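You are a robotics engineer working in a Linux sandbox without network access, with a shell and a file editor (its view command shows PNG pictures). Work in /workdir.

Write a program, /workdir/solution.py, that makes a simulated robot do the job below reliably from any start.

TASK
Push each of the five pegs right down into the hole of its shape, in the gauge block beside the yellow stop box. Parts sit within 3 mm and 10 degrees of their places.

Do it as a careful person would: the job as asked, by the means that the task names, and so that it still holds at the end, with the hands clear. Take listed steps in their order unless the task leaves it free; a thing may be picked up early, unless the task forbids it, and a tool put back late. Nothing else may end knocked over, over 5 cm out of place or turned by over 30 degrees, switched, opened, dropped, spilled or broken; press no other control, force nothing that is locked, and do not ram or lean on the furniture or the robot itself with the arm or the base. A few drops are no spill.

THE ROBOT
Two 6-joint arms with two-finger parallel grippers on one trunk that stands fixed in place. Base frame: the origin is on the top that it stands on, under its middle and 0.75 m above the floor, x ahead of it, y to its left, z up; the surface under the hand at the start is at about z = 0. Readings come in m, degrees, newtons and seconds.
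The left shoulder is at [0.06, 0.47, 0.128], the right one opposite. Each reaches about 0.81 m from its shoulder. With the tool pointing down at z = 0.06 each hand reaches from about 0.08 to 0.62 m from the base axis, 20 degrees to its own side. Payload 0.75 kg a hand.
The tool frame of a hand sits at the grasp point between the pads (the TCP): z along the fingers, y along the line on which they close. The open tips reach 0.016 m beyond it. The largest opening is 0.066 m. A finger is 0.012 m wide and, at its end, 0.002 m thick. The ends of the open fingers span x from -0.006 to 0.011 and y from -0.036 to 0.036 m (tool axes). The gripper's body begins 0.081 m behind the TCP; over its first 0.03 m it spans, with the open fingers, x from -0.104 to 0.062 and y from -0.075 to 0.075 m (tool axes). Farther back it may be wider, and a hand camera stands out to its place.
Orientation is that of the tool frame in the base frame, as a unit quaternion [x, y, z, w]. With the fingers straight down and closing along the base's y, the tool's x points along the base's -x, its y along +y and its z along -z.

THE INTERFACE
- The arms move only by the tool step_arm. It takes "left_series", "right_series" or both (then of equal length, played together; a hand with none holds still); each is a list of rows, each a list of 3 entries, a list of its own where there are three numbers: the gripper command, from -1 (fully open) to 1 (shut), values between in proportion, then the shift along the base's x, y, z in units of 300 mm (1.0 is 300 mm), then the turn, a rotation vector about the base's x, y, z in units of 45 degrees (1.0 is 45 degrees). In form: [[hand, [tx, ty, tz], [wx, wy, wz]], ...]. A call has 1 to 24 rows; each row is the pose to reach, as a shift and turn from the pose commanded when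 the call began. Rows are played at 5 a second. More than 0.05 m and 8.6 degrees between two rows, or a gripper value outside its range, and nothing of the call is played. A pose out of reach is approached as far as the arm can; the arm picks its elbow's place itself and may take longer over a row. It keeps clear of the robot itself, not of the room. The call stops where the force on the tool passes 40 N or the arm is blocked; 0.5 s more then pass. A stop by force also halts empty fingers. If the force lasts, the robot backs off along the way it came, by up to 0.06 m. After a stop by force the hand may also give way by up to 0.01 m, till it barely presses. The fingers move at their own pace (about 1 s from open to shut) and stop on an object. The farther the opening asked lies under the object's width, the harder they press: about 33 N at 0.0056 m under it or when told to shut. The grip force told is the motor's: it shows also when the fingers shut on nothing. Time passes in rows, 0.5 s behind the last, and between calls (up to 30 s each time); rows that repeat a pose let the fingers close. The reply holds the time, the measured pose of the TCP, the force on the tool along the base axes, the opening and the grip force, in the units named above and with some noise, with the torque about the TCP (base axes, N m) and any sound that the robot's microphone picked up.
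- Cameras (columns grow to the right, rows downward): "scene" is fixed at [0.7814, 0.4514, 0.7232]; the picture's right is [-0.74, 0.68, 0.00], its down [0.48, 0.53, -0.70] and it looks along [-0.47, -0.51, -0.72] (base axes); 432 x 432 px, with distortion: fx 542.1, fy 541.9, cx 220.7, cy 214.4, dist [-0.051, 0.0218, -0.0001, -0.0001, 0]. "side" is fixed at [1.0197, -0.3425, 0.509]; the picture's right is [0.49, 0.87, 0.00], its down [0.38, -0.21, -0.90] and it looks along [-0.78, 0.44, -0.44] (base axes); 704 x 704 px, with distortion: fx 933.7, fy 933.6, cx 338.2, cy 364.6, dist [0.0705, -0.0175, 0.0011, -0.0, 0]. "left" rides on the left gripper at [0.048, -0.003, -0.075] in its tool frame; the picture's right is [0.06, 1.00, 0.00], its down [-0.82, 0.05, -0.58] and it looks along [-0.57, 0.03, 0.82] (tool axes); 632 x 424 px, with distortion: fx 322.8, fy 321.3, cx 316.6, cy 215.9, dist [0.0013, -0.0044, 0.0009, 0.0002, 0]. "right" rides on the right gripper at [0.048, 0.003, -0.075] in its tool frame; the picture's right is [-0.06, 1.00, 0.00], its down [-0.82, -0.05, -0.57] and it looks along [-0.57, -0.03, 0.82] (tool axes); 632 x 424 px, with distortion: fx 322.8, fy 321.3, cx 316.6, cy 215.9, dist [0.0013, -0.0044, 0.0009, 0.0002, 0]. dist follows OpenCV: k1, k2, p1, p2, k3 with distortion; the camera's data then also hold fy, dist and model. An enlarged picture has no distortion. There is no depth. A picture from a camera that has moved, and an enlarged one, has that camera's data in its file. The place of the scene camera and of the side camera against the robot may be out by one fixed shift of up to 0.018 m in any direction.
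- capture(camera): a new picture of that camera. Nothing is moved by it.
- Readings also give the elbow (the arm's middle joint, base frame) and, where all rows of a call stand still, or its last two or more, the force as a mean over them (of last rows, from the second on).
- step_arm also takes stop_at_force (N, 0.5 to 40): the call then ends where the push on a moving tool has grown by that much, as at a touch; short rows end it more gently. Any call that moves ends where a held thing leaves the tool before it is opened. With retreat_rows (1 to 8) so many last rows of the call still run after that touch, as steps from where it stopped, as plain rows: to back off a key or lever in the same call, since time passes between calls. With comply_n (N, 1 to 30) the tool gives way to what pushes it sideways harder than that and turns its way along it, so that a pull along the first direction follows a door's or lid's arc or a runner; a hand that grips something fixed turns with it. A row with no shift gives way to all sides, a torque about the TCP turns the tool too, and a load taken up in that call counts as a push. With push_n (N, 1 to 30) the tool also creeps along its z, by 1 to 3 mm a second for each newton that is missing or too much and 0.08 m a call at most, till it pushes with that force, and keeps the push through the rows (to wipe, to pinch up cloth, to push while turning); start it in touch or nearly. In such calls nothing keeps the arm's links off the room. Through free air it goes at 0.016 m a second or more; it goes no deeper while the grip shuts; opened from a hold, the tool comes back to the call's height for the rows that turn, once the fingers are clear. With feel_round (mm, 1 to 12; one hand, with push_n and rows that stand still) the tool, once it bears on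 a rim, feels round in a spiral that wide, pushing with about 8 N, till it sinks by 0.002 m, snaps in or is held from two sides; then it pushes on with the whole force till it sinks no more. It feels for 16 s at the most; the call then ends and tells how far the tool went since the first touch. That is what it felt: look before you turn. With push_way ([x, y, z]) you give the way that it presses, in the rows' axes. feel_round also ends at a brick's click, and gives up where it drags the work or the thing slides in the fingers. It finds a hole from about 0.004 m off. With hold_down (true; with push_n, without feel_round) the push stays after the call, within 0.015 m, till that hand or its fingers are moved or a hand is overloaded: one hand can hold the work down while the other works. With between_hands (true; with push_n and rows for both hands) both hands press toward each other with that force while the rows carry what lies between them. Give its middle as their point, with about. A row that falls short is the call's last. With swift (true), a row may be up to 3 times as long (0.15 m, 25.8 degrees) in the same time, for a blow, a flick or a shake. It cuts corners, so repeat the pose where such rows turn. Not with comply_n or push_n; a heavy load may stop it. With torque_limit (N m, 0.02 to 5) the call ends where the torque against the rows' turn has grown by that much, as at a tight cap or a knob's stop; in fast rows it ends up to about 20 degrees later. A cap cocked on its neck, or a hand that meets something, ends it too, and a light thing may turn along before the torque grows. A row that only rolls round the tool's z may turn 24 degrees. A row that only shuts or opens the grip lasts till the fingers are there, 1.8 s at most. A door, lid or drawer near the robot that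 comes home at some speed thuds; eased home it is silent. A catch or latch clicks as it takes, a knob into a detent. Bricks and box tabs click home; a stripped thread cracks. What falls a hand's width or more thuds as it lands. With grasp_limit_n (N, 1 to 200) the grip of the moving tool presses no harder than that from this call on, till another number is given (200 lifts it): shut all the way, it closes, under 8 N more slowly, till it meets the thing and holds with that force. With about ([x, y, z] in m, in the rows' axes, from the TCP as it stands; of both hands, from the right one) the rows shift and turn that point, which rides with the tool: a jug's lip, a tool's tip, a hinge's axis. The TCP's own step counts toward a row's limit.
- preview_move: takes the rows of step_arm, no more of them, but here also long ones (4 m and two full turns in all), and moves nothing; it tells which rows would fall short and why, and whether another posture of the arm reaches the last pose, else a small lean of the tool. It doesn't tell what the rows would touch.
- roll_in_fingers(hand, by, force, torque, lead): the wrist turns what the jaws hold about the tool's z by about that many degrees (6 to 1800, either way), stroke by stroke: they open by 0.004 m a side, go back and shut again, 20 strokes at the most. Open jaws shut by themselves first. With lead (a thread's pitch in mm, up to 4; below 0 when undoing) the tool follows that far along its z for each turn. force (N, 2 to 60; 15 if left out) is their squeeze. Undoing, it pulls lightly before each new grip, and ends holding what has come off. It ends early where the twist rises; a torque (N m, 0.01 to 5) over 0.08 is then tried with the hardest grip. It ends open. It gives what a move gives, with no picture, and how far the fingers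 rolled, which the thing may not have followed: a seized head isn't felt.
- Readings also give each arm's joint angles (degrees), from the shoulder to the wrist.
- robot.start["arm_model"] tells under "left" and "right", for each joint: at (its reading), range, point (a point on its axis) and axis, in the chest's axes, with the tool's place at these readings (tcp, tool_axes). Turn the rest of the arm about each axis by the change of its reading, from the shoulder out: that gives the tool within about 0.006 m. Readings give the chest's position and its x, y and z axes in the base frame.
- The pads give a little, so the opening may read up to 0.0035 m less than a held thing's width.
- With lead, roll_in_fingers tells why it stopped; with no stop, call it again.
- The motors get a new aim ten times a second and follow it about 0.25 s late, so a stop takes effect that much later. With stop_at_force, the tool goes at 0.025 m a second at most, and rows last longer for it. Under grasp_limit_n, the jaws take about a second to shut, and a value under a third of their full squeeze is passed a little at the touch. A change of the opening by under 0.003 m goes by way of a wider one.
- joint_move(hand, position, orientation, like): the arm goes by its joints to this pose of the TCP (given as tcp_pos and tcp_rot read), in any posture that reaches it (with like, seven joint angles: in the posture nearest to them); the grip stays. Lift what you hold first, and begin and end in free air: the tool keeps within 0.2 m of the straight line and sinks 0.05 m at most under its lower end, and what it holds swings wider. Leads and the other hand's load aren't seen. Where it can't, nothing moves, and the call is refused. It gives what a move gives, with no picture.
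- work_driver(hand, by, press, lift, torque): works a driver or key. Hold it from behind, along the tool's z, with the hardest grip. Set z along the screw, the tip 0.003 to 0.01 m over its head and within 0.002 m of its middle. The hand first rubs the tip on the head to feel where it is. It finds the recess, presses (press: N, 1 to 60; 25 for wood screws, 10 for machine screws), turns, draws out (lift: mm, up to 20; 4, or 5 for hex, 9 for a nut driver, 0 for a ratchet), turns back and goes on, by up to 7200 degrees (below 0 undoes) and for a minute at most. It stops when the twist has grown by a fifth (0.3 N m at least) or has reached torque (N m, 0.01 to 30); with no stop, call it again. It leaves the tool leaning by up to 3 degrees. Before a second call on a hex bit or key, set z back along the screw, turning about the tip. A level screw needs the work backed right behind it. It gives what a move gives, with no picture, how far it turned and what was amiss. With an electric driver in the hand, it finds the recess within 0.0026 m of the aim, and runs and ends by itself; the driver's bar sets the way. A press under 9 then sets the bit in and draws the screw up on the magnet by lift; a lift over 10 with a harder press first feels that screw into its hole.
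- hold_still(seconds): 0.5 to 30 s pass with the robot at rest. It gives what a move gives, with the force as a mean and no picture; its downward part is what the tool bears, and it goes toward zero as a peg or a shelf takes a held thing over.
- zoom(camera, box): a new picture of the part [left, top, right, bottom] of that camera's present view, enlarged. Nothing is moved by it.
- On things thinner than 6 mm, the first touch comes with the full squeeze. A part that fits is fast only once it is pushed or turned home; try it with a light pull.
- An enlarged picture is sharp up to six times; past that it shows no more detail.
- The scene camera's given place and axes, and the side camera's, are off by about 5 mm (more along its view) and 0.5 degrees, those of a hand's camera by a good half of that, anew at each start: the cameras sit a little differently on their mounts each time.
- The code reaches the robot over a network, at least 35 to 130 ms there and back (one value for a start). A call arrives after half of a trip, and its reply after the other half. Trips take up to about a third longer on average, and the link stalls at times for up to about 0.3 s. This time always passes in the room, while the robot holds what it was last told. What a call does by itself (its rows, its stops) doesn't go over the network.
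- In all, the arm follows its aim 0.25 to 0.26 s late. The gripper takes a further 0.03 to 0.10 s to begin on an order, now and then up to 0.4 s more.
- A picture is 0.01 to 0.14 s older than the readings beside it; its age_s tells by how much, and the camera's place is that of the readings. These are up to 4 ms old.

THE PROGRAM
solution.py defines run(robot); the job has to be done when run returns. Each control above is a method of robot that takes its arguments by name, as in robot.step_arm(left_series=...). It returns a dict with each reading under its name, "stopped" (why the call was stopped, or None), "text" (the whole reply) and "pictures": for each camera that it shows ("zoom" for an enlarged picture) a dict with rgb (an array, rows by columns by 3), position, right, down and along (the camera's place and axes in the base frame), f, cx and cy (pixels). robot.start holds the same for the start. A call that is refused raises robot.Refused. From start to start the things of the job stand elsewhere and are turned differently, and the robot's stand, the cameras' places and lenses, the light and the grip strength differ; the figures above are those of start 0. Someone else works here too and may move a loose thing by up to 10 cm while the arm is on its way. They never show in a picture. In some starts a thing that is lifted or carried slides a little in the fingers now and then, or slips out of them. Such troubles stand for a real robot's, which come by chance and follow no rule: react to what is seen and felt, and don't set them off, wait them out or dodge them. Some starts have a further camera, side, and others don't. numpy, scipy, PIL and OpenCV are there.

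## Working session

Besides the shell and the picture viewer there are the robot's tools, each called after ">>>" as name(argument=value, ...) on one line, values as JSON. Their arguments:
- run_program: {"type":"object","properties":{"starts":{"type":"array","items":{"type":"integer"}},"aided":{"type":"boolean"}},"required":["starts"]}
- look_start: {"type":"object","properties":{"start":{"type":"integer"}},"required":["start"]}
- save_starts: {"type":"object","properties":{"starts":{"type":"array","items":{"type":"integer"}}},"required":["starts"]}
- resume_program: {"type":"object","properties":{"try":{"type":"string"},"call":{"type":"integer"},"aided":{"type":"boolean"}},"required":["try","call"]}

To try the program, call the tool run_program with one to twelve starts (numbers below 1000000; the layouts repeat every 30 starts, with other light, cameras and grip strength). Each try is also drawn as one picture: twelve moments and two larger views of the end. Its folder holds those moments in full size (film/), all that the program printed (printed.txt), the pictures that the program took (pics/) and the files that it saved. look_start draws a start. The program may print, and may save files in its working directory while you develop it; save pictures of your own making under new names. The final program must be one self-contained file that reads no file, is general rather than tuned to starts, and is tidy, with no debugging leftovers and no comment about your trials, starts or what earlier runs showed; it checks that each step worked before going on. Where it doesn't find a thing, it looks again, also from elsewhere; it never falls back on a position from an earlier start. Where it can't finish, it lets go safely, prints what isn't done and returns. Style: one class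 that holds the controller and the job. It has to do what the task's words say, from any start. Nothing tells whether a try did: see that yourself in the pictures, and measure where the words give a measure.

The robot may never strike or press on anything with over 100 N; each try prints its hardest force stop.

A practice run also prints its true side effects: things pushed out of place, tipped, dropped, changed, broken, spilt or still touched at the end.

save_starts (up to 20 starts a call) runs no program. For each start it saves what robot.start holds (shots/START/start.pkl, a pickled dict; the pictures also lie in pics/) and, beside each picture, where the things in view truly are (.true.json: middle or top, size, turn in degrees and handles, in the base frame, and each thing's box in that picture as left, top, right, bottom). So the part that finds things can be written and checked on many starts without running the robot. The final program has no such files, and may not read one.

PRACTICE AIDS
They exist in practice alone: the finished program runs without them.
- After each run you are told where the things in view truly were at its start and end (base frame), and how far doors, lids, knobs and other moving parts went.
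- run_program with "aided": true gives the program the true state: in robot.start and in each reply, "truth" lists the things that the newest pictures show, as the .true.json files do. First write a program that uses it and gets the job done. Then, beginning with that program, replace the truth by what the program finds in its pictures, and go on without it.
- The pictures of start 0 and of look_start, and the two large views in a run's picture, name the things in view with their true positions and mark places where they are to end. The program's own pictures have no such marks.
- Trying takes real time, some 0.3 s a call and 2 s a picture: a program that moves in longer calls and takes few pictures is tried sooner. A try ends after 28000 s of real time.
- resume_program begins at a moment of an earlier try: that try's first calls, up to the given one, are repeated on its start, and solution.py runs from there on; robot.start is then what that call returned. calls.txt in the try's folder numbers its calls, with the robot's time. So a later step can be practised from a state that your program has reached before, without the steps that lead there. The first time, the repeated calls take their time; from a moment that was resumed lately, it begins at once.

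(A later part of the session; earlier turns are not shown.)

```bash
cd /workdir && wc -l src/*.py && cat src/geo.py src/shapes.py
```

```text
   68 src/dev0.py
  179 src/geo.py
   74 src/hook.py
  234 src/job1.py
  263 src/job2.py
  305 src/job3.py
  104 src/parts.py
  108 src/shapes.py
  187 src/vision.py
 1522 total
"""Push the five pegs into the holes of the gauge block.

Models of the parts are fitted to the edges in enlarged pictures. The fixed camera gives the layout,
the hand cameras correct the arms' readings, and the joints are aimed past their friction.
"""
from contextlib import suppress
from itertools import product
from types import SimpleNamespace as Record

import cv2
import numpy as np
from scipy.spatial import ConvexHull
from scipy.spatial.transform import Rotation

DEG = np.pi / 180
MM = 1e-3
UP = np.array([0.0, 0.0, 1.0])
HANDS = ("left", "right")


# ---------------------------------------------------------------- rigid motions

def turn(axis, angle):
    """Rotation matrices about the x, y or z axis (0, 1, 2), for one angle or many."""
    angle = np.asarray(angle, float)
    i, j = (axis + 1) % 3, (axis + 2) % 3
    rot = np.zeros(angle.shape + (3, 3))
    rot[..., axis, axis] = 1
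    rot[..., i, i] = rot[..., j, j] = np.cos(angle)
    rot[..., j, i] = np.sin(angle)
    rot[..., i, j] = -np.sin(angle)
    return rot


def pose(position=(0, 0, 0), rot=np.eye(3)):
    """Homogeneous transforms from positions and rotation matrices."""
    position, rot = np.asarray(position, float), np.asarray(rot)
    out = np.zeros(np.broadcast_shapes(position.shape[:-1], rot.shape[:-2]) + (4, 4))
    out[..., :3, :3], out[..., :3, 3], out[..., 3, 3] = rot, position, 1
    return out


def inv(frame):
    return np.linalg.inv(frame)


def carry(frame, points):
    return np.asarray(points) @ frame[:3, :3].T + frame[:3, 3]


def shifted(frame, by):
    out = frame.copy()
    out[..., :3, 3] += by
    return out


def nudged(frame, step):
    """Frames shifted by step[:3] and turned about their origins by step[3:] (outer axes)."""
    rot = Rotation.from_rotvec(step[..., 3:].reshape(-1, 3)).as_matrix().reshape(step.shape[:-1] + (3, 3))
    return pose(frame[..., :3, 3] + step[..., :3], rot @ frame[..., :3, :3])


def gap(frame, origin):
    """The step that nudges origin onto frame."""
    rot = frame[..., :3, :3] @ np.swapaxes(origin[..., :3, :3], -1, -2)
    return np.concatenate([frame[..., :3, 3] - origin[..., :3, 3], Rotation.from_matrix(rot).as_rotvec()], -1)


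def spun(frame, degrees, axis=2):
    """The frame turned about one of its own axes, by each of the angles."""
    return frame @ pose(rot=turn(axis, np.multiply(degrees, DEG)))


def slack(shift, turning, rise=None, tipping=None):
    """Six standard deviations of a pose, from millimetres and degrees."""
    rise, tipping = shift if rise is None else rise, turning if tipping is None else tipping
    return np.r_[np.array([shift, shift, rise]) * MM, np.array([tipping, tipping, turning]) * DEG]


def backed(tool, distance):
    return tool @ pose([0, 0, -distance])


def around(point, width, height):
    """The corners of a box reaching so far to each side of a point, and so far up and down."""
    return np.asarray(point) + np.array(list(product((-1, 1), repeat=3))) * [width, width, height]


def norm(vectors):
    return np.linalg.norm(vectors, axis=-1)


def unit(vectors):
    return vectors / np.maximum(norm(vectors), 1e-12)[..., None]


def wrap(angle, period=2 * np.pi):
    return (angle + period / 2) % period - period / 2


def yaw_of(frame):
    return np.arctan2(frame[1, 0] - frame[0, 1], frame[0, 0] + frame[1, 1])


def tool_rot(heading, tilt):
    """Fingers tilted from straight down toward the heading; the camera is behind them."""
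    return turn(2, heading) @ turn(1, np.pi - np.asarray(tilt))


# ---------------------------------------------------------------- arm kinematics
# Joints: waist heading, upper arm from vertical, elbow bend, forearm roll, wrist bend, tool roll.

UPPER_ARM, FOREARM, WRIST = 0.30594, 0.300, 0.19975
MOVING_JOINTS = [0, 1, 3, 4, 5, 6]
JOINT_ZERO = np.array([0, 11.23, -11.24, 0, 0, 0]) * DEG
JOINT_LOW = np.array([-150, -60, 7, -165, 8, -170]) * DEG
JOINT_HIGH = np.array([150, 79, 150, 165, 123, 170]) * DEG
JOINT_STIFFNESS = np.array([130, 130, 300, 35, 190, 12.0])
JOINT_LAG = np.array([[0.17, 2.4, 0.6, 0.15, 0.45, 0.3], [-0.15, 0.4, -0.15, -0.15, -0.05, -0.25]]) * DEG


def forward(shoulder, q):
    """Tool pose, elbow, wrist and the six joint axes for one posture or many."""
    q = np.asarray(q)
    waist = turn(2, q[..., 0])
    upper = waist @ turn(1, q[..., 1])
    fore = upper @ turn(1, q[..., 2])
    hand = fore @ turn(2, q[..., 3]) @ turn(1, q[..., 4])
    elbow = shoulder + UPPER_ARM * upper[..., 2]
    wrist = elbow + FOREARM * fore[..., 2]
    tool = pose(wrist + WRIST * hand[..., 2], hand @ turn(2, q[..., 5]))
    axes = np.stack([waist[..., 2], waist[..., 1], waist[..., 1], fore[..., 2], hand[..., 1], hand[..., 2]], -2)
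    return tool, elbow, wrist, axes


def jacobian(shoulder, q):
    tool, elbow, wrist, axes = forward(shoulder, q)
    pivots = np.stack(np.broadcast_arrays(shoulder, shoulder, elbow, wrist, wrist, wrist), -2)
    levers = tool[..., None, :3, 3] - pivots
    return np.swapaxes(np.concatenate([np.cross(axes, levers), axes], -1), -1, -2)


def inverse(shoulder, tool):
    """Elbow-up postures for one tool pose or many; the arm stops just short of full stretch."""
    reach = tool[..., :3, 3] - WRIST * tool[..., :3, 2] - shoulder
    cosine = (norm(reach) ** 2 - UPPER_ARM ** 2 - FOREARM ** 2) / (2 * UPPER_ARM * FOREARM)
    bend = np.arccos(np.clip(cosine, -1, np.cos(6 * DEG)))
    waist = np.arctan2(reach[..., 1], reach[..., 0])
    upper = (np.arctan2(norm(reach[..., :2]), reach[..., 2])
             - np.arctan2(FOREARM * np.sin(bend), UPPER_ARM + FOREARM * np.cos(bend)))
    m = np.swapaxes(turn(2, waist) @ turn(1, upper + bend), -1, -2) @ tool[..., :3, :3]
    return np.stack([waist, upper, bend, np.arctan2(m[..., 1, 2], m[..., 0, 2]),
                     np.arccos(np.clip(m[..., 2, 2], -1, 1)), np.arctan2(m[..., 2, 1], -m[..., 2, 0])], -1)


def within_limits(q):
    return np.all((q >= JOINT_LOW) & (q <= JOINT_HIGH), axis=-1)


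def strain(q):
    """A cost that grows toward full stretch, a straight wrist and the joints' stops."""
    spare = (UPPER_ARM + FOREARM) * (1 - np.cos(q[..., 2] / 2))
    near_stop = np.minimum(q - JOINT_LOW, JOINT_HIGH - q)[..., [0, 1, 3, 4, 5]]
    cost = (np.maximum(0, 5 - spare / (5.5 * MM)) ** 2 + (q[..., 3] / 2) ** 2 + (q[..., 5] / 3) ** 2
            + (np.maximum(0, 2.5 - near_stop / (6 * DEG)) ** 2).sum(-1))
    return np.where(within_limits(q), cost, np.inf)


def error_basis(shoulder, q):
    """How offsets of the joints and of the arm's foot show at the tool."""
    joints = jacobian(shoulder, q) * np.array([1, 1, 1.5, 2.5, 2.5, 2.5]) * DEG
    return np.concatenate([joints, np.broadcast_to(np.diag(slack(8, 0.7)), joints.shape)], -1)


def nearness(q, others):
    """How far the part of a pose error that the basis does not explain carries between postures."""
    apart = norm((q[..., None, :] - others) * [1, 1, 1, 0.5, 0.5, 0.3])
    return 0.85 * np.exp(-0.5 * (apart / (30 * DEG)) ** 2) + 0.15 * np.exp(-apart / (10 * DEG))


# ---------------------------------------------------------------- shapes

def ring(radius, degrees):
    return radius * np.c_[np.cos(np.multiply(degrees, DEG)), np.sin(np.multiply(degrees, DEG))]


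def cut_rectangle(length, width, cut):
    x, y = length / 2, width / 2
    half = np.array([[x, cut - y], [x, y - cut], [x - cut, y], [cut - x, y]])
    return np.vstack([half, -half])


def side_normals(outline):
    return unit(np.roll(outline, -1, 0) - outline) @ [[0, -1], [1, 0]]


def widened(outline, by):
    after = side_normals(outline)
    before = np.roll(after, 1, 0)
    return outline + by * (before + after) / (1 + (before * after).sum(1))[:, None]


def at_height(outline, z):
    return np.c_[outline, np.full(len(outline), z)]


def hull(corners):
    """A convex solid: its corners, and its faces as rows of outward normal and offset."""
    return Record(corners=corners, faces=np.unique(ConvexHull(corners).equations.round(7), axis=0))


def slab(outline, bottom, top):
    return hull(np.vstack([at_height(outline, bottom), at_height(outline, top)]))


def box(x, y, z):
    return hull(np.array(list(product(x, y, z))) * MM)


def skin(shape, spacing):
    """Points spread over the surface of a convex solid."""
    points = []
    for a, b, c in shape.corners[ConvexHull(shape.corners).simplices]:
        n = int(max(norm(b - a), norm(c - a), norm(c - b)) / spacing * 1.5) + 1
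        points += [a + (b - a) * i / n + (c - a) * j / n for i in range(n + 1) for j in range(n + 1 - i)]
    points = np.vstack([shape.corners, points])
    return np.vstack([shape.corners, points[np.unique(np.floor(points / spacing), axis=0, return_index=True)[1]]])


def clearance(points, bodies):
    """The least distance from the points to the table and the bodies; far ones count as 50 mm."""
    least = min(points[:, 2].min(), 50 * MM)
    for body in bodies:
        corners = carry(body.frame, body.shape.corners)
        near = points[np.all((points > corners.min(0) - max(least, 0)) & (points < corners.max(0) + max(least, 0)), 1)]
        if len(near):
            faces = body.shape.faces
            least = min(least, (carry(inv(body.frame), near) @ faces[:, :3].T + faces[:, 3]).max(1).min())
    return least


def edge_points(starts, ends, first, second, inside, spacing=1.5 * MM):
    """Along straight edges: point, direction, the normals of both faces, and a point inside the part."""
    rows = []
    for a, b, m, n in zip(*np.broadcast_arrays(starts, ends, first, second)):
        count = max(1, round(norm(b - a) / spacing))
        rows += [[a + (b - a) * (k + 0.5) / count, unit(b - a), m, n, inside] for k in range(count)]
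    return np.array(rows)


def loop_points(outline, z, *rest):
    corners = at_height(outline, z)
    return edge_points(corners, np.roll(corners, -1, 0), *rest)


def bar_edges(shape, spacing):
    """The top and the foot of a slab."""
    outline, (bottom, top) = shape.corners[:len(shape.corners) // 2, :2], shape.corners[[0, -1], 2]
    sides, middle = at_height(side_normals(outline), 0), shape.corners.mean(0)
    return np.vstack([loop_points(outline, top, UP, sides, middle, spacing),
                      loop_points(outline, bottom, sides, -UP, middle, spacing)])


def peg_shape(outline, length, bevel):
    """A prism standing on its origin, bevelled at both ends."""
    sides, middle = at_height(side_normals(outline), 0), UP * length / 2
    face, low, high = widened(outline, -bevel), at_height(outline, bevel), at_height(outline, length - bevel)
    shape = hull(np.vstack([at_height(face, 0), low, high, at_height(face, length)]))
    edges = [edge_points(low, high, sides, np.roll(sides, 1, 0), middle, 2 * MM)]
    for end, inner, out in ((0, bevel, -UP), (length, length - bevel, UP)):
        slopes = unit(sides + out)
        edges += [loop_points(face, end, out, slopes, middle), loop_points(outline, inner, slopes, sides, middle)]
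    shape.edges = np.vstack(edges)
    return shape


def block_shape(outline, height, holes, chamfer):
    """A block hanging from its origin, with the two rims of each chamfered hole."""
    shape = slab(outline, -height, 0)
    rims = [loop_points(outline, 0, UP, UP, UP * 0, 6 * MM)]
    for hole in holes:
        slopes, middle = unit(UP - at_height(side_normals(hole), 0)), np.r_[hole.mean(0), 0]
        rims += [loop_points(widened(hole, chamfer), 0, UP, -UP, middle),
                 loop_points(hole, -1.25 * chamfer, slopes, slopes, middle)]
    shape.edges = np.vstack(rims)
    return shape
```

```bash
cd /workdir && cat src/vision.py src/parts.py
```

```text
# ---------------------------------------------------------------- vision
# A body is a Record with a frame and a shape; a view is a Record with a frame and a picture.

def camera_frame(picture):
    axes = np.array([picture["right"], picture["down"], picture["along"]]).T
    return pose(picture["position"], Rotation.from_matrix(axes).as_matrix())


def make_view(picture, frame):
    image = cv2.GaussianBlur(np.asarray(picture["rgb"], np.float32) / 255, (0, 0), 0.9)
    grain = np.percentile(norm(np.diff(image, axis=1)), 40)
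    return Record(image=image, f=picture["f"], centre=np.array([picture["cx"], picture["cy"]]),
                  frame=frame, faint=max(4 * grain, 0.012))


def project(view, points):
    local = carry(inv(view.frame), points)
    return view.centre + view.f * local[..., :2] / np.maximum(local[..., 2:], 1e-3)


def cast(view, pixels, z):
    """Where the rays through these pixels meet a level plane."""
    flat = (np.asarray(pixels, float) - view.centre) / view.f
    rays = np.concatenate([flat, np.ones_like(flat[..., :1])], -1) @ view.frame[:3, :3].T
    return view.frame[:3, 3] + rays * (z - view.frame[2, 3]) / np.minimum(rays[..., 2:], -1e-3)


def in_picture(view, pixels, border=0):
    return np.all((pixels > border) & (pixels < np.array(view.image.shape[1::-1]) - 1 - border), axis=-1)


def sample(image, pixels):
    return cv2.remap(image, np.asarray(pixels, np.float32), None, cv2.INTER_LINEAR, borderMode=cv2.BORDER_REPLICATE)


def hidden(eye, points, bodies, margin):
    """Which points have one of the bodies, grown by the margin, between them and the eye."""
    out = np.zeros(len(points), bool)
    for body in bodies:
        local, faces = inv(body.frame), body.shape.faces
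        start = carry(local, eye)
        slope = (carry(local, points) - start) @ faces[:, :3].T + 1e-12
        reach = (margin - faces[:, 3] - faces[:, :3] @ start) / slope
        enter = np.where(slope < 0, reach, 0).max(1)
        out |= enter < np.where(slope > 0, reach, 1).min(1).clip(max=1)
    return out


def visible_edges(view, shape, frame, blockers=(), border=3):
    """The edge points that face the camera, with their outward normals in the picture."""
    edges = shape.edges @ frame[:3, :3].T
    points, eye = edges[:, 0] + frame[:3, 3], view.frame[:3, 3]
    facing = np.einsum("nk,njk->nj", unit(eye - points), edges[:, 2:4]) > 0.02
    crease = (edges[:, 2] * edges[:, 3]).sum(1)
    outline = facing[:, 0] != facing[:, 1]
    pixels = project(view, points)
    keep = (outline | facing[:, 0] & ((crease < 0.8) | (crease > 0.999))) & in_picture(view, pixels, border)
    keep[keep] = ~hidden(eye, points[keep], blockers, 1 * MM)
    edges, points, pixels, outline = edges[keep], points[keep], pixels[keep], outline[keep]
    along = project(view, points + edges[:, 1] * MM) - pixels
    normals = unit(along) @ [[0, -1], [1, 0]]
    normals *= np.where((normals * (pixels - project(view, edges[:, 4] + frame[:3, 3]))).sum(1) < 0, -1, 1)[:, None]
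    weights = np.minimum(1, 1.5 * norm(along) * norm(points - eye) / (view.f * MM)) * np.where(outline, 1, 0.6)
    return Record(points=points, pixels=pixels, normals=normals, outline=outline, weights=weights)


def edge_offsets(view, seen, width):
    """For each edge point: how far along its normal the picture has an edge, and how surely."""
    steps = np.arange(-int(2.5 * width) - 3, int(2.5 * width) + 4)
    line = seen.pixels[:, None] + steps[:, None] * seen.normals[:, None]
    aside = (seen.normals @ [[0, -1], [1, 0]])[:, None] * 1.5
    left, middle, right = (sample(view.image, line + k * aside) for k in (-1, 0, 1))
    profile = (left + middle + right) / 3
    slope = norm(profile[:, 2:] - profile[:, :-2]) / 2
    clean = np.maximum(slope - norm(left - right)[:, 1:-1] / 3, 0)[:, 1:-1]
    before, here, after = slope[:, :-2], slope[:, 1:-1], slope[:, 2:]
    offsets = steps[2:-2] + 0.5 * (after - before) / np.maximum(2 * here - before - after, 1e-6)
    chance = ((here > before) & (here >= after)) * clean / (clean + view.faint) * np.exp(-0.5 * (offsets / width) ** 2)
    total = chance.sum(1)
    return (chance * offsets).sum(1) / np.maximum(total, 1e-9), total / (total + 0.25)


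def fit(sights, free, widths=(6, 5, 4, 3, 3, 2.2, 2.2, 1.6, 1.6, 1.2, 1.2, 1.2)):
    """Move views and bodies until model edges lie on picture edges.

    sights: (view, body, blockers); free: (view or body, its six standard deviations).
    """
    place = {id(thing): slice(6 * k, 6 * k + 6) for k, (thing, _) in enumerate(free)}
    priors = [thing.frame for thing, _ in free]
    stiffness = 1 / np.concatenate([deviation for _, deviation in free]) ** 2
    for width in widths:
        normal = np.diag(stiffness)
        pull = stiffness * np.concatenate([gap(prior, thing.frame) for prior, (thing, _) in zip(priors, free)])
        for view, body, blockers in sights:
            seen = visible_edges(view, body.shape, body.frame, blockers)
            if len(seen.points) == 0:
                continue
            offsets, trust = edge_offsets(view, seen, width)
            local = carry(inv(view.frame), seen.points)
            across = np.c_[seen.normals, -(seen.normals * local[:, :2]).sum(1) / local[:, 2]]
            across = view.f / local[:, 2:] * across @ view.frame[:3, :3].T
            rows = np.zeros((len(local), len(stiffness)))
            for thing, sign in ((body, 1), (view, -1)):
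                if id(thing) in place:
                    rows[:, place[id(thing)]] = sign * np.c_[across, np.cross(seen.points - thing.frame[:3, 3], across)]
            weights = trust * seen.weights / (2 + width) ** 2
            normal += rows.T @ (weights[:, None] * rows)
            pull += rows.T @ (weights * offsets)
        step = np.linalg.solve(normal, pull)
        for thing, _ in free:
            thing.frame = nudged(thing.frame, step[place[id(thing)]])


def tint(image, colour):
    """How much each pixel looks like a peg of this colour; with no colour, how dark it is."""
    if colour is None:
        return -np.log(image.mean(2) + 0.03) / 1.2
    hue, saturation, _ = cv2.split(cv2.cvtColor(image, cv2.COLOR_RGB2HSV))
    off = np.abs(wrap(hue - colour.hue, 360)) / colour.spread
    return np.clip(2 - off, 0, 1) * np.clip((saturation - colour.pale) / 0.15, 0, 1)


def match(view, body, blockers=()):
    """How well a body lies in a view: the share of its edges found, and its contrast in colour."""
    seen = visible_edges(view, body.shape, body.frame, blockers)
    if seen.outline.sum() < 12:
        return Record(edges=0, contrast=0, score=0, count=0)
    edges = np.average(edge_offsets(view, seen, 1.0)[1], weights=seen.weights) / 0.8
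    step = seen.normals * (2.5 * MM * view.f / norm(seen.points - view.frame[:3, 3]))[:, None]
    inside, outside = tint(sample(view.image, np.array([seen.pixels - step, seen.pixels + step])), body.colour)
    contrast = np.average((inside - outside).clip(-1, 1), weights=seen.weights * seen.outline)
    return Record(edges=edges, contrast=contrast, score=edges + contrast / 2, count=seen.weights.sum())


def search(view, body, frames, reach, blockers, grain, keep, level):
    """Slide each guessed pose of a body across the picture; return the best poses."""
    eye = view.frame[:3, 3]
    pixel = np.median(norm(np.asarray(frames)[:, :3, 3] - eye)) / view.f
    scale = min(1.0, pixel / grain)
    span = max(2, round(reach * scale / pixel))
    image = cv2.resize(cv2.GaussianBlur(view.image, (0, 0), 0.4 / scale), None, fx=scale, fy=scale)
    dx, dy = (cv2.Sobel(image, -1, *order, scale=1 / 8) for order in ((1, 0), (0, 1)))
    cue = cv2.GaussianBlur(tint(image, body.colour), (0, 0), 0.8)
    grid = np.stack(np.meshgrid(np.arange(image.shape[1]), np.arange(image.shape[0])), -1)
    layers = []
    for cos, sin in ring(1, np.arange(16) * 22.5).astype(np.float32):
        clean = np.maximum(norm(dx * cos + dy * sin) - norm(dy * cos - dx * sin), 0)
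        edge = cv2.GaussianBlur(clean / (clean + 0.03), (0, 0), 0.7)
        step = 2.5 * np.array([cos, sin])
        layers += [edge, edge + (sample(cue, grid - step) - sample(cue, grid + step)).clip(-1, 1)]
    layers = np.pad(np.array(layers), ((0, 0), (2 * span,) * 2, (2 * span,) * 2), constant_values=0.1)
    windows = np.lib.stride_tricks.sliding_window_view(layers, (2 * span + 1,) * 2, (1, 2))
    found = []
    for frame in frames:
        seen = visible_edges(view, body.shape, frame, blockers, border=(1 - span) / scale)
        if len(seen.points) < 20:
            continue
        way = np.round(np.arctan2(seen.normals[:, 1], seen.normals[:, 0]) / (22.5 * DEG)).astype(int) % 16
        u, v = (np.round((seen.pixels + 0.5) * scale - 0.5).astype(int) + span).T
        u, v = u.clip(0, windows.shape[2] - 1), v.clip(0, windows.shape[1] - 1)
        scores = np.tensordot(np.float32(seen.weights / (seen.weights.sum() + 10)),
                              windows[2 * way + seen.outline, v, u], 1)
        middle = seen.points.mean(0)
        for _ in range(min(keep, 2)):
            row, column = np.unravel_index(scores.argmax(), scores.shape)
            slide = view.frame[:3, :2] @ [column - span, row - span] * ((middle - eye) @ view.frame[:3, 2])
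            slide /= scale * view.f
            if level:
                ray = middle + slide - eye
                slide -= ray * slide[2] / min(ray[2], -0.01)
            found.append((scores[row, column], shifted(frame, slide)))
            scores[max(row - 4, 0):row + 5, max(column - 4, 0):column + 5] = -1
    return [frame for _, frame in sorted(found, key=lambda item: -item[0])[:keep]]


def locate(view, body, guesses, reach, freedom, blockers=(), grain=0.8 * MM, keep=3):
    """Search for a body and fit the best candidates; return the best match, with its frame."""
    best = Record(edges=0, contrast=0, score=0, count=0, frame=body.frame)
    for frame in search(view, body, guesses, reach, blockers, grain, keep, level=freedom[2] < freedom[0]):
        trial = Record(shape=body.shape, colour=body.colour, frame=frame)
        fit([(view, trial, blockers)], [(trial, freedom)])
        found = match(view, trial, blockers)
        if found.score > best.score:
            best = Record(**vars(found), frame=trial.frame)
    return best


# ---------------------------------------------------------------- the parts

PEG_LENGTH, PEG_BEVEL, CHAMFER, PLAY = 55 * MM, 0.9 * MM, 0.95 * MM, 0.35 * MM
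PLATE_TOP, BLOCK_TOP, HOLE_DEPTH = 32 * MM, 56 * MM, 18 * MM
END_FOR_END = pose([0, 0, PEG_LENGTH], turn(0, np.pi))
ENTERED, SEATED = 4 * MM, HOLE_DEPTH - 1.5 * MM


def peg_kind(outline, symmetry, colour, place, twist, closings):
    """closings: the lines along which the fingers may close (degrees), each with its cost."""
    return Record(outline=outline * MM, symmetry=symmetry, shape=peg_shape(outline * MM, PEG_LENGTH, PEG_BEVEL),
                  colour=Record(**dict(zip(("hue", "spread", "pale"), colour))), closings=closings,
                  hole=pose([place * MM, 0, 0], turn(2, twist * DEG)))


KINDS = {
    "triangular": peg_kind(ring(16.4, [0, 120, 240]), 3, (2, 8, 0.35), -88, -20,
                           {0: 0, 60: 0, 120: 0, 30: 7, 90: 7, 150: 7}),
    "square": peg_kind(ring(200 ** 0.5, [45, 135, 225, 315]), 4, (222, 20, 0.15), -44, 35,
                       {0: 0, 90: 0, 45: 4, 135: 4}),
    "hexagonal": peg_kind(ring(13.5, np.arange(6) * 60), 6, (120, 35, 0.15), 0, -10,
                          {30: 0, 90: 0, 150: 0, 0: 4, 60: 4, 120: 4}),
    "half-round": peg_kind(ring(13.9, np.linspace(-115.5, 115.5, 11)) - [3.9, 0], 1, (292, 34, 0.15), 44, 70,
                           {0: 0, 90: 1, 72: 3, 108: 3}),
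    "flat": peg_kind(cut_rectangle(28, 12, 3), 2, (22, 5, 0.52), 88, 125, {90: 0, 0: 1, 20: 8, 160: 8}),
}
BLOCK = block_shape(cut_rectangle(229, 54.6, 3.7) * MM, BLOCK_TOP - PLATE_TOP,
                    [carry(kind.hole, at_height(widened(kind.outline, PLAY), 0))[:, :2] for kind in KINDS.values()],
                    CHAMFER)
RACK_TOP, POCKET_DEPTH = 14 * MM, 10 * MM
RACK = slab(cut_rectangle(260, 50, 4) * MM, 0, RACK_TOP)
RACK.edges = bar_edges(RACK, 4 * MM)

# The plate is found by its two near handles; its origin lies between them.
HANDLES = [slab((cut_rectangle(26, 130, 5) + [0, y]) * MM, 36 * MM, 68 * MM) for y in (-226, 226)]
HANDLE_MARKS = Record(edges=np.vstack([bar_edges(handle, 4 * MM) for handle in HANDLES]))
HANDLE_COLOUR = Record(hue=14, spread=5, pale=0.6)
PLATE = box((-24, 476), (-398, 398), (0, 32))
PLATE_FITTINGS = [box((-15, 15), (y - 67, y + 67), (0, 72)) for y in (-226, 226)]
STOP_BOX = box((15, 125), (160, 295), (0, 132))
POLE = slab(ring(55, np.arange(8) * 45) * MM, 0, 0.8)


def is_lying(frame):
    return frame[2, 2] < np.cos(30 * DEG)


def lying_poses(kind, point):
    """The ways in which a peg can lie on the ground with its middle over a point."""
    poses = []
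    for normal in side_normals(kind.outline)[:len(kind.outline) // kind.symmetry]:
        on_face = pose(rot=turn(1, np.pi / 2) @ turn(2, -np.arctan2(normal[1], normal[0])))
        on_face = shifted(on_face, [-PEG_LENGTH / 2, 0, (kind.outline @ normal).max()])
        poses.append(spun(pose(point), np.arange(0, 360, 10)) @ on_face)
    return np.vstack(poses)


# ---------------------------------------------------------------- the gripper, in tool axes

FULL_OPENING = 66 * MM
FINGERS = [hull(MM * np.array([[x, side * y, z] for xs, thick, z in (((-1, 10), 2, 15.5), ((-18, 27), 16, -55),
                                                                    ((-18, 27), 26, -81))
                               for x in xs for y in (0, thick)])) for side in (-1, 1)]
HAND_BODY = [box((-28, 28), (-75, 75), (-81, -112)), box((28, 66), (-14, 14), (-72, -102)),
             box((-104, -28), (-28, 28), (-95, -160)), box((-32, 32), (-32, 32), (-112, -235))]
FINGER_SKINS = [skin(finger, 5 * MM) for finger in FINGERS]
HAND_SKIN = np.vstack([skin(part, 10 * MM) for part in HAND_BODY])


def hand_points(tool, opening):
    fingers = [points + [0, side * opening / 2, 0] for side, points in zip((-1, 1), FINGER_SKINS)]
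    return carry(tool, np.vstack(fingers + [HAND_SKIN]))


def hand_bodies(tool, opening):
    fingers = [Record(shape=finger, frame=tool @ pose([0, side * opening / 2, 0]))
               for side, finger in zip((-1, 1), FINGERS)]
    return fingers + [Record(shape=part, frame=tool) for part in HAND_BODY]


def finger_marks(opening):
    """The outlines of both fingertips as the hand's own camera sees them."""
    edges = []
    for side in (-1, 1):
        start, end, inside = (np.array([[x, side * (opening / MM / 2 + y), z] for x, y, z in rows]) * MM for rows in (
            [(9.55, 0, 14.8), (-0.3, 0, 14.8), (9.55, 2, 14.8)], [(-0.3, 0, 14.8), (-8.2, 0, -30), (19, 7.5, -20)],
            [(4, 0, 0)]))
        edges.append(edge_points(start, end, -UP, UP, inside[0]))
    return Record(shape=Record(edges=np.vstack(edges)), colour=None, frame=np.eye(4))


def grasps_of(kind):
    """Ways to hold a peg near its top: tool poses in the peg's frame, with width, tilt and cost."""
    rows = []
    for (line, cost), flip, tilt in product(kind.closings.items(), (0, 180), range(-65, 81, 5)):
        across = kind.outline @ ring(1, [line])[0]
        ends = [kind.outline[np.abs(across - end) < 0.3 * MM].mean(0) for end in (across.min(), across.max())]
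        rot = tool_rot((line + flip - 90) * DEG, tilt * DEG)
        pinch = np.array([3, 0, np.interp(tilt, (40, 60), (5, 9))]) * MM
        frame = pose(np.r_[np.mean(ends, 0), PEG_LENGTH - 11 * MM] - rot @ pinch, rot)
        rows.append((frame, np.ptp(across), tilt * DEG, cost))
    return Record(**dict(zip(("frames", "widths", "tilts", "flaws"), map(np.array, zip(*rows)))))
```

```bash
cd /workdir && cat src/job1.py
```

```text
# ---------------------------------------------------------------- the controller and the job

MOST_STEPS, MOST_FAILURES = 70, 9


class PegJob:
    """Finds the block and the pegs, and seats the pegs one by one. A step that fails raises RuntimeError."""

    def __init__(self, robot):
        self.robot = robot
        self.pictures = robot.start["pictures"]
        self.fixed = [Record(name=name, fixed=True, frame=camera_frame(self.pictures[name]), calibrated=False)
                      for name in ("scene", "side") if name in self.pictures]
        self.arms = [self.new_arm(name) for name in HANDS]
        self.read(robot.start)
        self.block = Record(shape=BLOCK, colour=None, frame=None)
        self.rack = Record(shape=RACK, colour=None, frame=None)
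        self.plate = Record(shape=PLATE, frame=None)
        self.overview = None
        self.pegs = [Record(name=name, kind=kind, shape=kind.shape, colour=kind.colour, grasps=grasps_of(kind),
                            frame=None, depth=0, doubted=False, moves=0, failures=0) for name, kind in KINDS.items()]

    # ------------------------------------------------------------ readings and the true pose

    def new_arm(self, name):
        start = self.robot.start
        model = start["arm_model"][name]
        shoulder = np.add(start["chest position"], model["point"][1])
        tool = self.tool_reading(start, name)
        q = inverse(shoulder, tool)
        signs = np.sign((np.array(model["axis"])[MOVING_JOINTS] * forward(shoulder, q)[3]).sum(1))
        rest = inverse(shoulder, pose(shoulder * [1, 1, 0] + [0.22, 0.06 * shoulder[1], 0.25], tool_rot(0, 0)))
        return Record(name=name, shoulder=shoulder, signs=signs, rest=rest, opening=FULL_OPENING,
                      aim=q - JOINT_LAG.mean(0), synced=False, lag=JOINT_LAG.copy(), way=np.ones(6, int),
                      peg=None, held=None, hold_width=0, hold_flaw=0,
                      fixed=False, calibrated=False, lens=inv(tool) @ camera_frame(self.pictures[name]),
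                      marks=np.zeros((0, 12)), offsets=np.zeros(12), bumps=np.zeros((0, 6)))

    @staticmethod
    def tool_reading(reply, name):
        return pose(reply[name + "_tcp_pos"], Rotation.from_quat(reply[name + "_tcp_rot"]).as_matrix())

    def read(self, reply):
        """Take each arm's posture from its joint angles, sharpened by the finer TCP reading."""
        weights = 1 / slack(0.05, 0.06)[:, None] ** 2
        for arm in self.arms:
            q = np.array(reply[arm.name + "_joint angles"])[MOVING_JOINTS] * DEG * arm.signs + JOINT_ZERO
            rates = jacobian(arm.shoulder, q)
            miss = gap(self.tool_reading(reply, arm.name), forward(arm.shoulder, q)[0])
            arm.q = q + np.linalg.solve(rates.T @ (weights * rates) + np.eye(6) / (0.03 * DEG) ** 2,
                                        (weights * rates).T @ miss)
            arm.width = reply[arm.name + "_width"]

    @staticmethod
    def pose_error(arm, q):
        return error_basis(arm.shoulder, q) @ arm.offsets + nearness(q, arm.marks[:, :6]) @ arm.bumps

    def tool(self, arm, q=None):
        """Where the tool truly is in a posture, by default the present one."""
        q = arm.q if q is None else q
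        return nudged(forward(arm.shoulder, q)[0], self.pose_error(arm, q))

    def posture(self, arm, tool):
        q = inverse(arm.shoulder, tool)
        for _ in range(3):
            q = inverse(arm.shoulder, nudged(tool, -self.pose_error(arm, q)))
        return q

    def correct(self, arm, camera):
        """Learn from the seen pose of the hand's camera how the tool lies against the readings."""
        error = gap(camera @ inv(arm.lens), forward(arm.shoulder, arm.q)[0])
        others = arm.marks[norm(arm.marks[:, :6] - arm.q) > 12 * DEG][-15:]
        arm.marks = np.vstack([others, np.r_[arm.q, error]])
        postures, local = arm.marks[:, :6], slack(3, 0.8) ** 2
        basis = error_basis(arm.shoulder, postures).reshape(-1, 12)
        noise = np.r_[np.tile(slack(1.5, 0.6) ** 2, len(others)), np.zeros(6)]
        covariance = basis @ basis.T + np.kron(nearness(postures, postures), np.diag(local)) + np.diag(noise)
        weights = np.linalg.solve(covariance, arm.marks[:, 6:].ravel())
        arm.offsets, arm.bumps = basis.T @ weights, weights.reshape(-1, 6) * local

    # ------------------------------------------------------------ motion

    def jump(self, arm, q):
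        """Go to a posture through free air; the commanded pose is known again afterwards."""
        tool = forward(arm.shoulder, q)[0]
        like = np.zeros(7)
        like[MOVING_JOINTS] = (q - JOINT_ZERO) * arm.signs / DEG
        self.read(self.robot.joint_move(hand=arm.name, position=tool[:3, 3].tolist(), like=like.tolist(),
                                        orientation=Rotation.from_matrix(tool[:3, :3]).as_quat().tolist()))
        arm.aim, arm.synced = q, True

    def send(self, arm, aims, **options):
        """Lead the motors' aim along straight lines in joint space, in rows of an allowed length."""
        path = [arm.aim]
        for aim in aims:
            tools = forward(arm.shoulder, np.linspace(path[-1], aim, 9))[0]
            steps = 8 * gap(tools[1:], tools[:-1])
            count = int(max(norm(steps[:, :3]).max() / (40 * MM), norm(steps[:, 3:]).max() / (7.5 * DEG))) + 1
            path += list(np.linspace(path[-1], aim, count + 1)[1:])
        grip = float(np.clip(1 - 2 * arm.opening / FULL_OPENING, -1, 1))
        for first in range(1, len(path), 22):
            part = np.array(path[first:first + 22])
            steps = gap(forward(arm.shoulder, part)[0], forward(arm.shoulder, arm.aim)[0])
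            rows = [[grip, (step[:3] / 0.3).tolist(), (step[3:] / (45 * DEG)).tolist()] for step in steps]
            reply = self.robot.step_arm(**{arm.name + "_series": rows}, **options)
            self.read(reply)
            arm.aim = part[-1]
            if reply["stopped"]:
                self.lose_aim(arm)
                raise RuntimeError(f"the {arm.name} arm was stopped: {reply['stopped']}")

    @staticmethod
    def lose_aim(arm):
        arm.aim, arm.synced = arm.q - arm.lag.mean(0), False

    def move(self, arm, postures, push=0, free=True):
        """Pass through postures, aiming past each joint's friction, and end with a push downward (N)."""
        aims, last, joints = [], arm.q, np.arange(6)
        for q in postures:
            arm.way = np.where(np.abs(q - last) > 0.02 * DEG, q > last, arm.way)
            lag = arm.lag[arm.way, joints]
            if not aims or np.abs(last - lag - aims[-1]).max() > 0.3 * DEG:
                aims.append(last - lag)
            aims.append(q - lag)
            last = q
        if push:
            aims += list(aims[-1] - np.outer((0.33, 0.67, 1), push * jacobian(arm.shoulder, last)[2] / JOINT_STIFFNESS))
        self.send(arm, aims + aims[-1:])
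        if not free or push:
            return
        if np.abs(arm.q - last).max() > 4 * DEG:
            self.lose_aim(arm)
        else:
            arm.lag[arm.way, joints] += 0.5 * np.clip(arm.q - last, -DEG, DEG)
            arm.lag = np.clip(arm.lag, JOINT_LAG - 1.5 * DEG, JOINT_LAG + 1.5 * DEG)

    def glide(self, arm, goal, step=15 * MM, **options):
        """Move the tool along a straight line."""
        start = self.tool(arm)
        way = gap(goal, start)
        shares = np.linspace(0, 1, int(max(norm(way[:3]) / step, norm(way[3:]) / (5 * DEG))) + 2)[1:]
        postures = self.posture(arm, nudged(start, np.outer(shares, way)))
        if np.abs(np.diff(postures, axis=0, prepend=[arm.q])).max() > 45 * DEG:
            raise RuntimeError(f"the {arm.name} arm cannot follow that line")
        self.move(arm, postures, **options)

    def settle(self, arm, goal, tolerance=1 * MM):
        """Glide to a pose and trim until the tool is there; height and turn count for less than place."""
        for _ in range(5):
            self.glide(arm, goal)
            miss = norm(gap(goal, self.tool(arm)) / slack(1, 1.6, rise=1.5)) * MM
            if miss < tolerance:
                break
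        if miss > tolerance + 5 * MM:
            raise RuntimeError(f"the {arm.name} hand does not get to its place")

    def rise(self, arm, height, **options):
        self.glide(arm, shifted(self.tool(arm), UP * height), **options)

    def raised(self, arm, q, level):
        """The posture swung up about the shoulder until the tool is at a level."""
        postures = q - np.outer(np.arange(50) * DEG, np.eye(6)[1])
        return postures[np.argmax(np.r_[self.tool(arm, postures)[:-1, 2, 3] >= level, True])]

    def travel(self, arm, goal):
        """Go up, across and down to a posture, high enough to pass over everything."""
        obstacles = self.obstacles(arm.peg) + self.arm_bodies(self.other(arm))
        routes = []
        for level in (0.13, 0.17, 0.21, 0.26, 0.32):
            up, over = self.raised(arm, arm.q, level), self.raised(arm, goal, level)
            room = min(clearance(self.arm_points(arm, q), obstacles) for q in np.linspace(up, over, 20))
            routes.append((room, up, over))
            if room > 35 * MM:
                break
        room, up, over = max(routes, key=lambda route: route[0])
        if room < 5 * MM:
            raise RuntimeError(f"the {arm.name} arm has no clear way")
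        if not arm.synced:
            self.move(arm, [up], free=False)
            with suppress(self.robot.Refused):
                self.jump(arm, np.clip(arm.q - arm.lag[0], JOINT_LOW, JOINT_HIGH))
        self.move(arm, [up, over, goal])

    def park(self, arm):
        if norm(arm.q - arm.rest) > 5 * DEG:
            self.travel(arm, arm.rest)

    def park_both(self):
        for arm in sorted(self.arms, key=lambda arm: -self.tool(arm)[2, 3]):
            self.park(arm)

    def grip(self, arm, opening):
        arm.opening = min(opening, FULL_OPENING)
        self.send(arm, [arm.aim] * 3)

    def other(self, arm):
        return self.arms[arm is self.arms[0]]

    # ------------------------------------------------------------ what is in the way

    def fixtures(self):
        bodies = [self.block, self.rack, Record(shape=POLE, frame=np.eye(4))]
        bodies += [Record(shape=shape, frame=self.plate.frame) for shape in (PLATE, STOP_BOX, *PLATE_FITTINGS)]
        return [body for body in bodies if body.frame is not None]

    def other_pegs(self, peg=None):
        return [other for other in self.pegs if other is not peg and other.frame is not None]

    def obstacles(self, peg=None):
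        return self.fixtures() + self.other_pegs(peg)

    def low_blockers(self, peg):
        """What can hide a part of a peg: the block, the rack and the other pegs."""
        return [body for body in (self.block, self.rack) if body.frame is not None] + self.other_pegs(peg)

    def ground(self, point):
        """The height of what lies under a point."""
        under = [body for body in (self.rack, self.plate, self.block) if body.frame is not None
                 and hidden(point + UP, [point * [1, 1, 0]], [body], 0)[0]]
        return max([carry(body.frame, body.shape.corners)[:, 2].max() for body in under], default=0)

    def arm_points(self, arm, q):
        tool, (_, elbow, wrist, _) = self.tool(arm, q), forward(arm.shoulder, q)
        forearm = np.linspace(elbow, wrist, 10)[:, None] + 35 * MM * np.vstack([np.eye(3), -np.eye(3)])
        load = [carry(tool @ arm.held, arm.peg.shape.corners)] if arm.peg else []
        return np.vstack([hand_points(tool, arm.width), forearm.reshape(-1, 3), *load])

    def arm_bodies(self, arm):
        _, elbow, wrist, _ = forward(arm.shoulder, arm.q)
        links = [hull((np.array(ends)[:, None] + 45 * MM * np.vstack([np.eye(3), -np.eye(3)])).reshape(-1, 3))
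                 for ends in ((arm.shoulder, elbow), (elbow, wrist))]
        return hand_bodies(self.tool(arm), arm.width) + [Record(shape=link, frame=np.eye(4)) for link in links]
```

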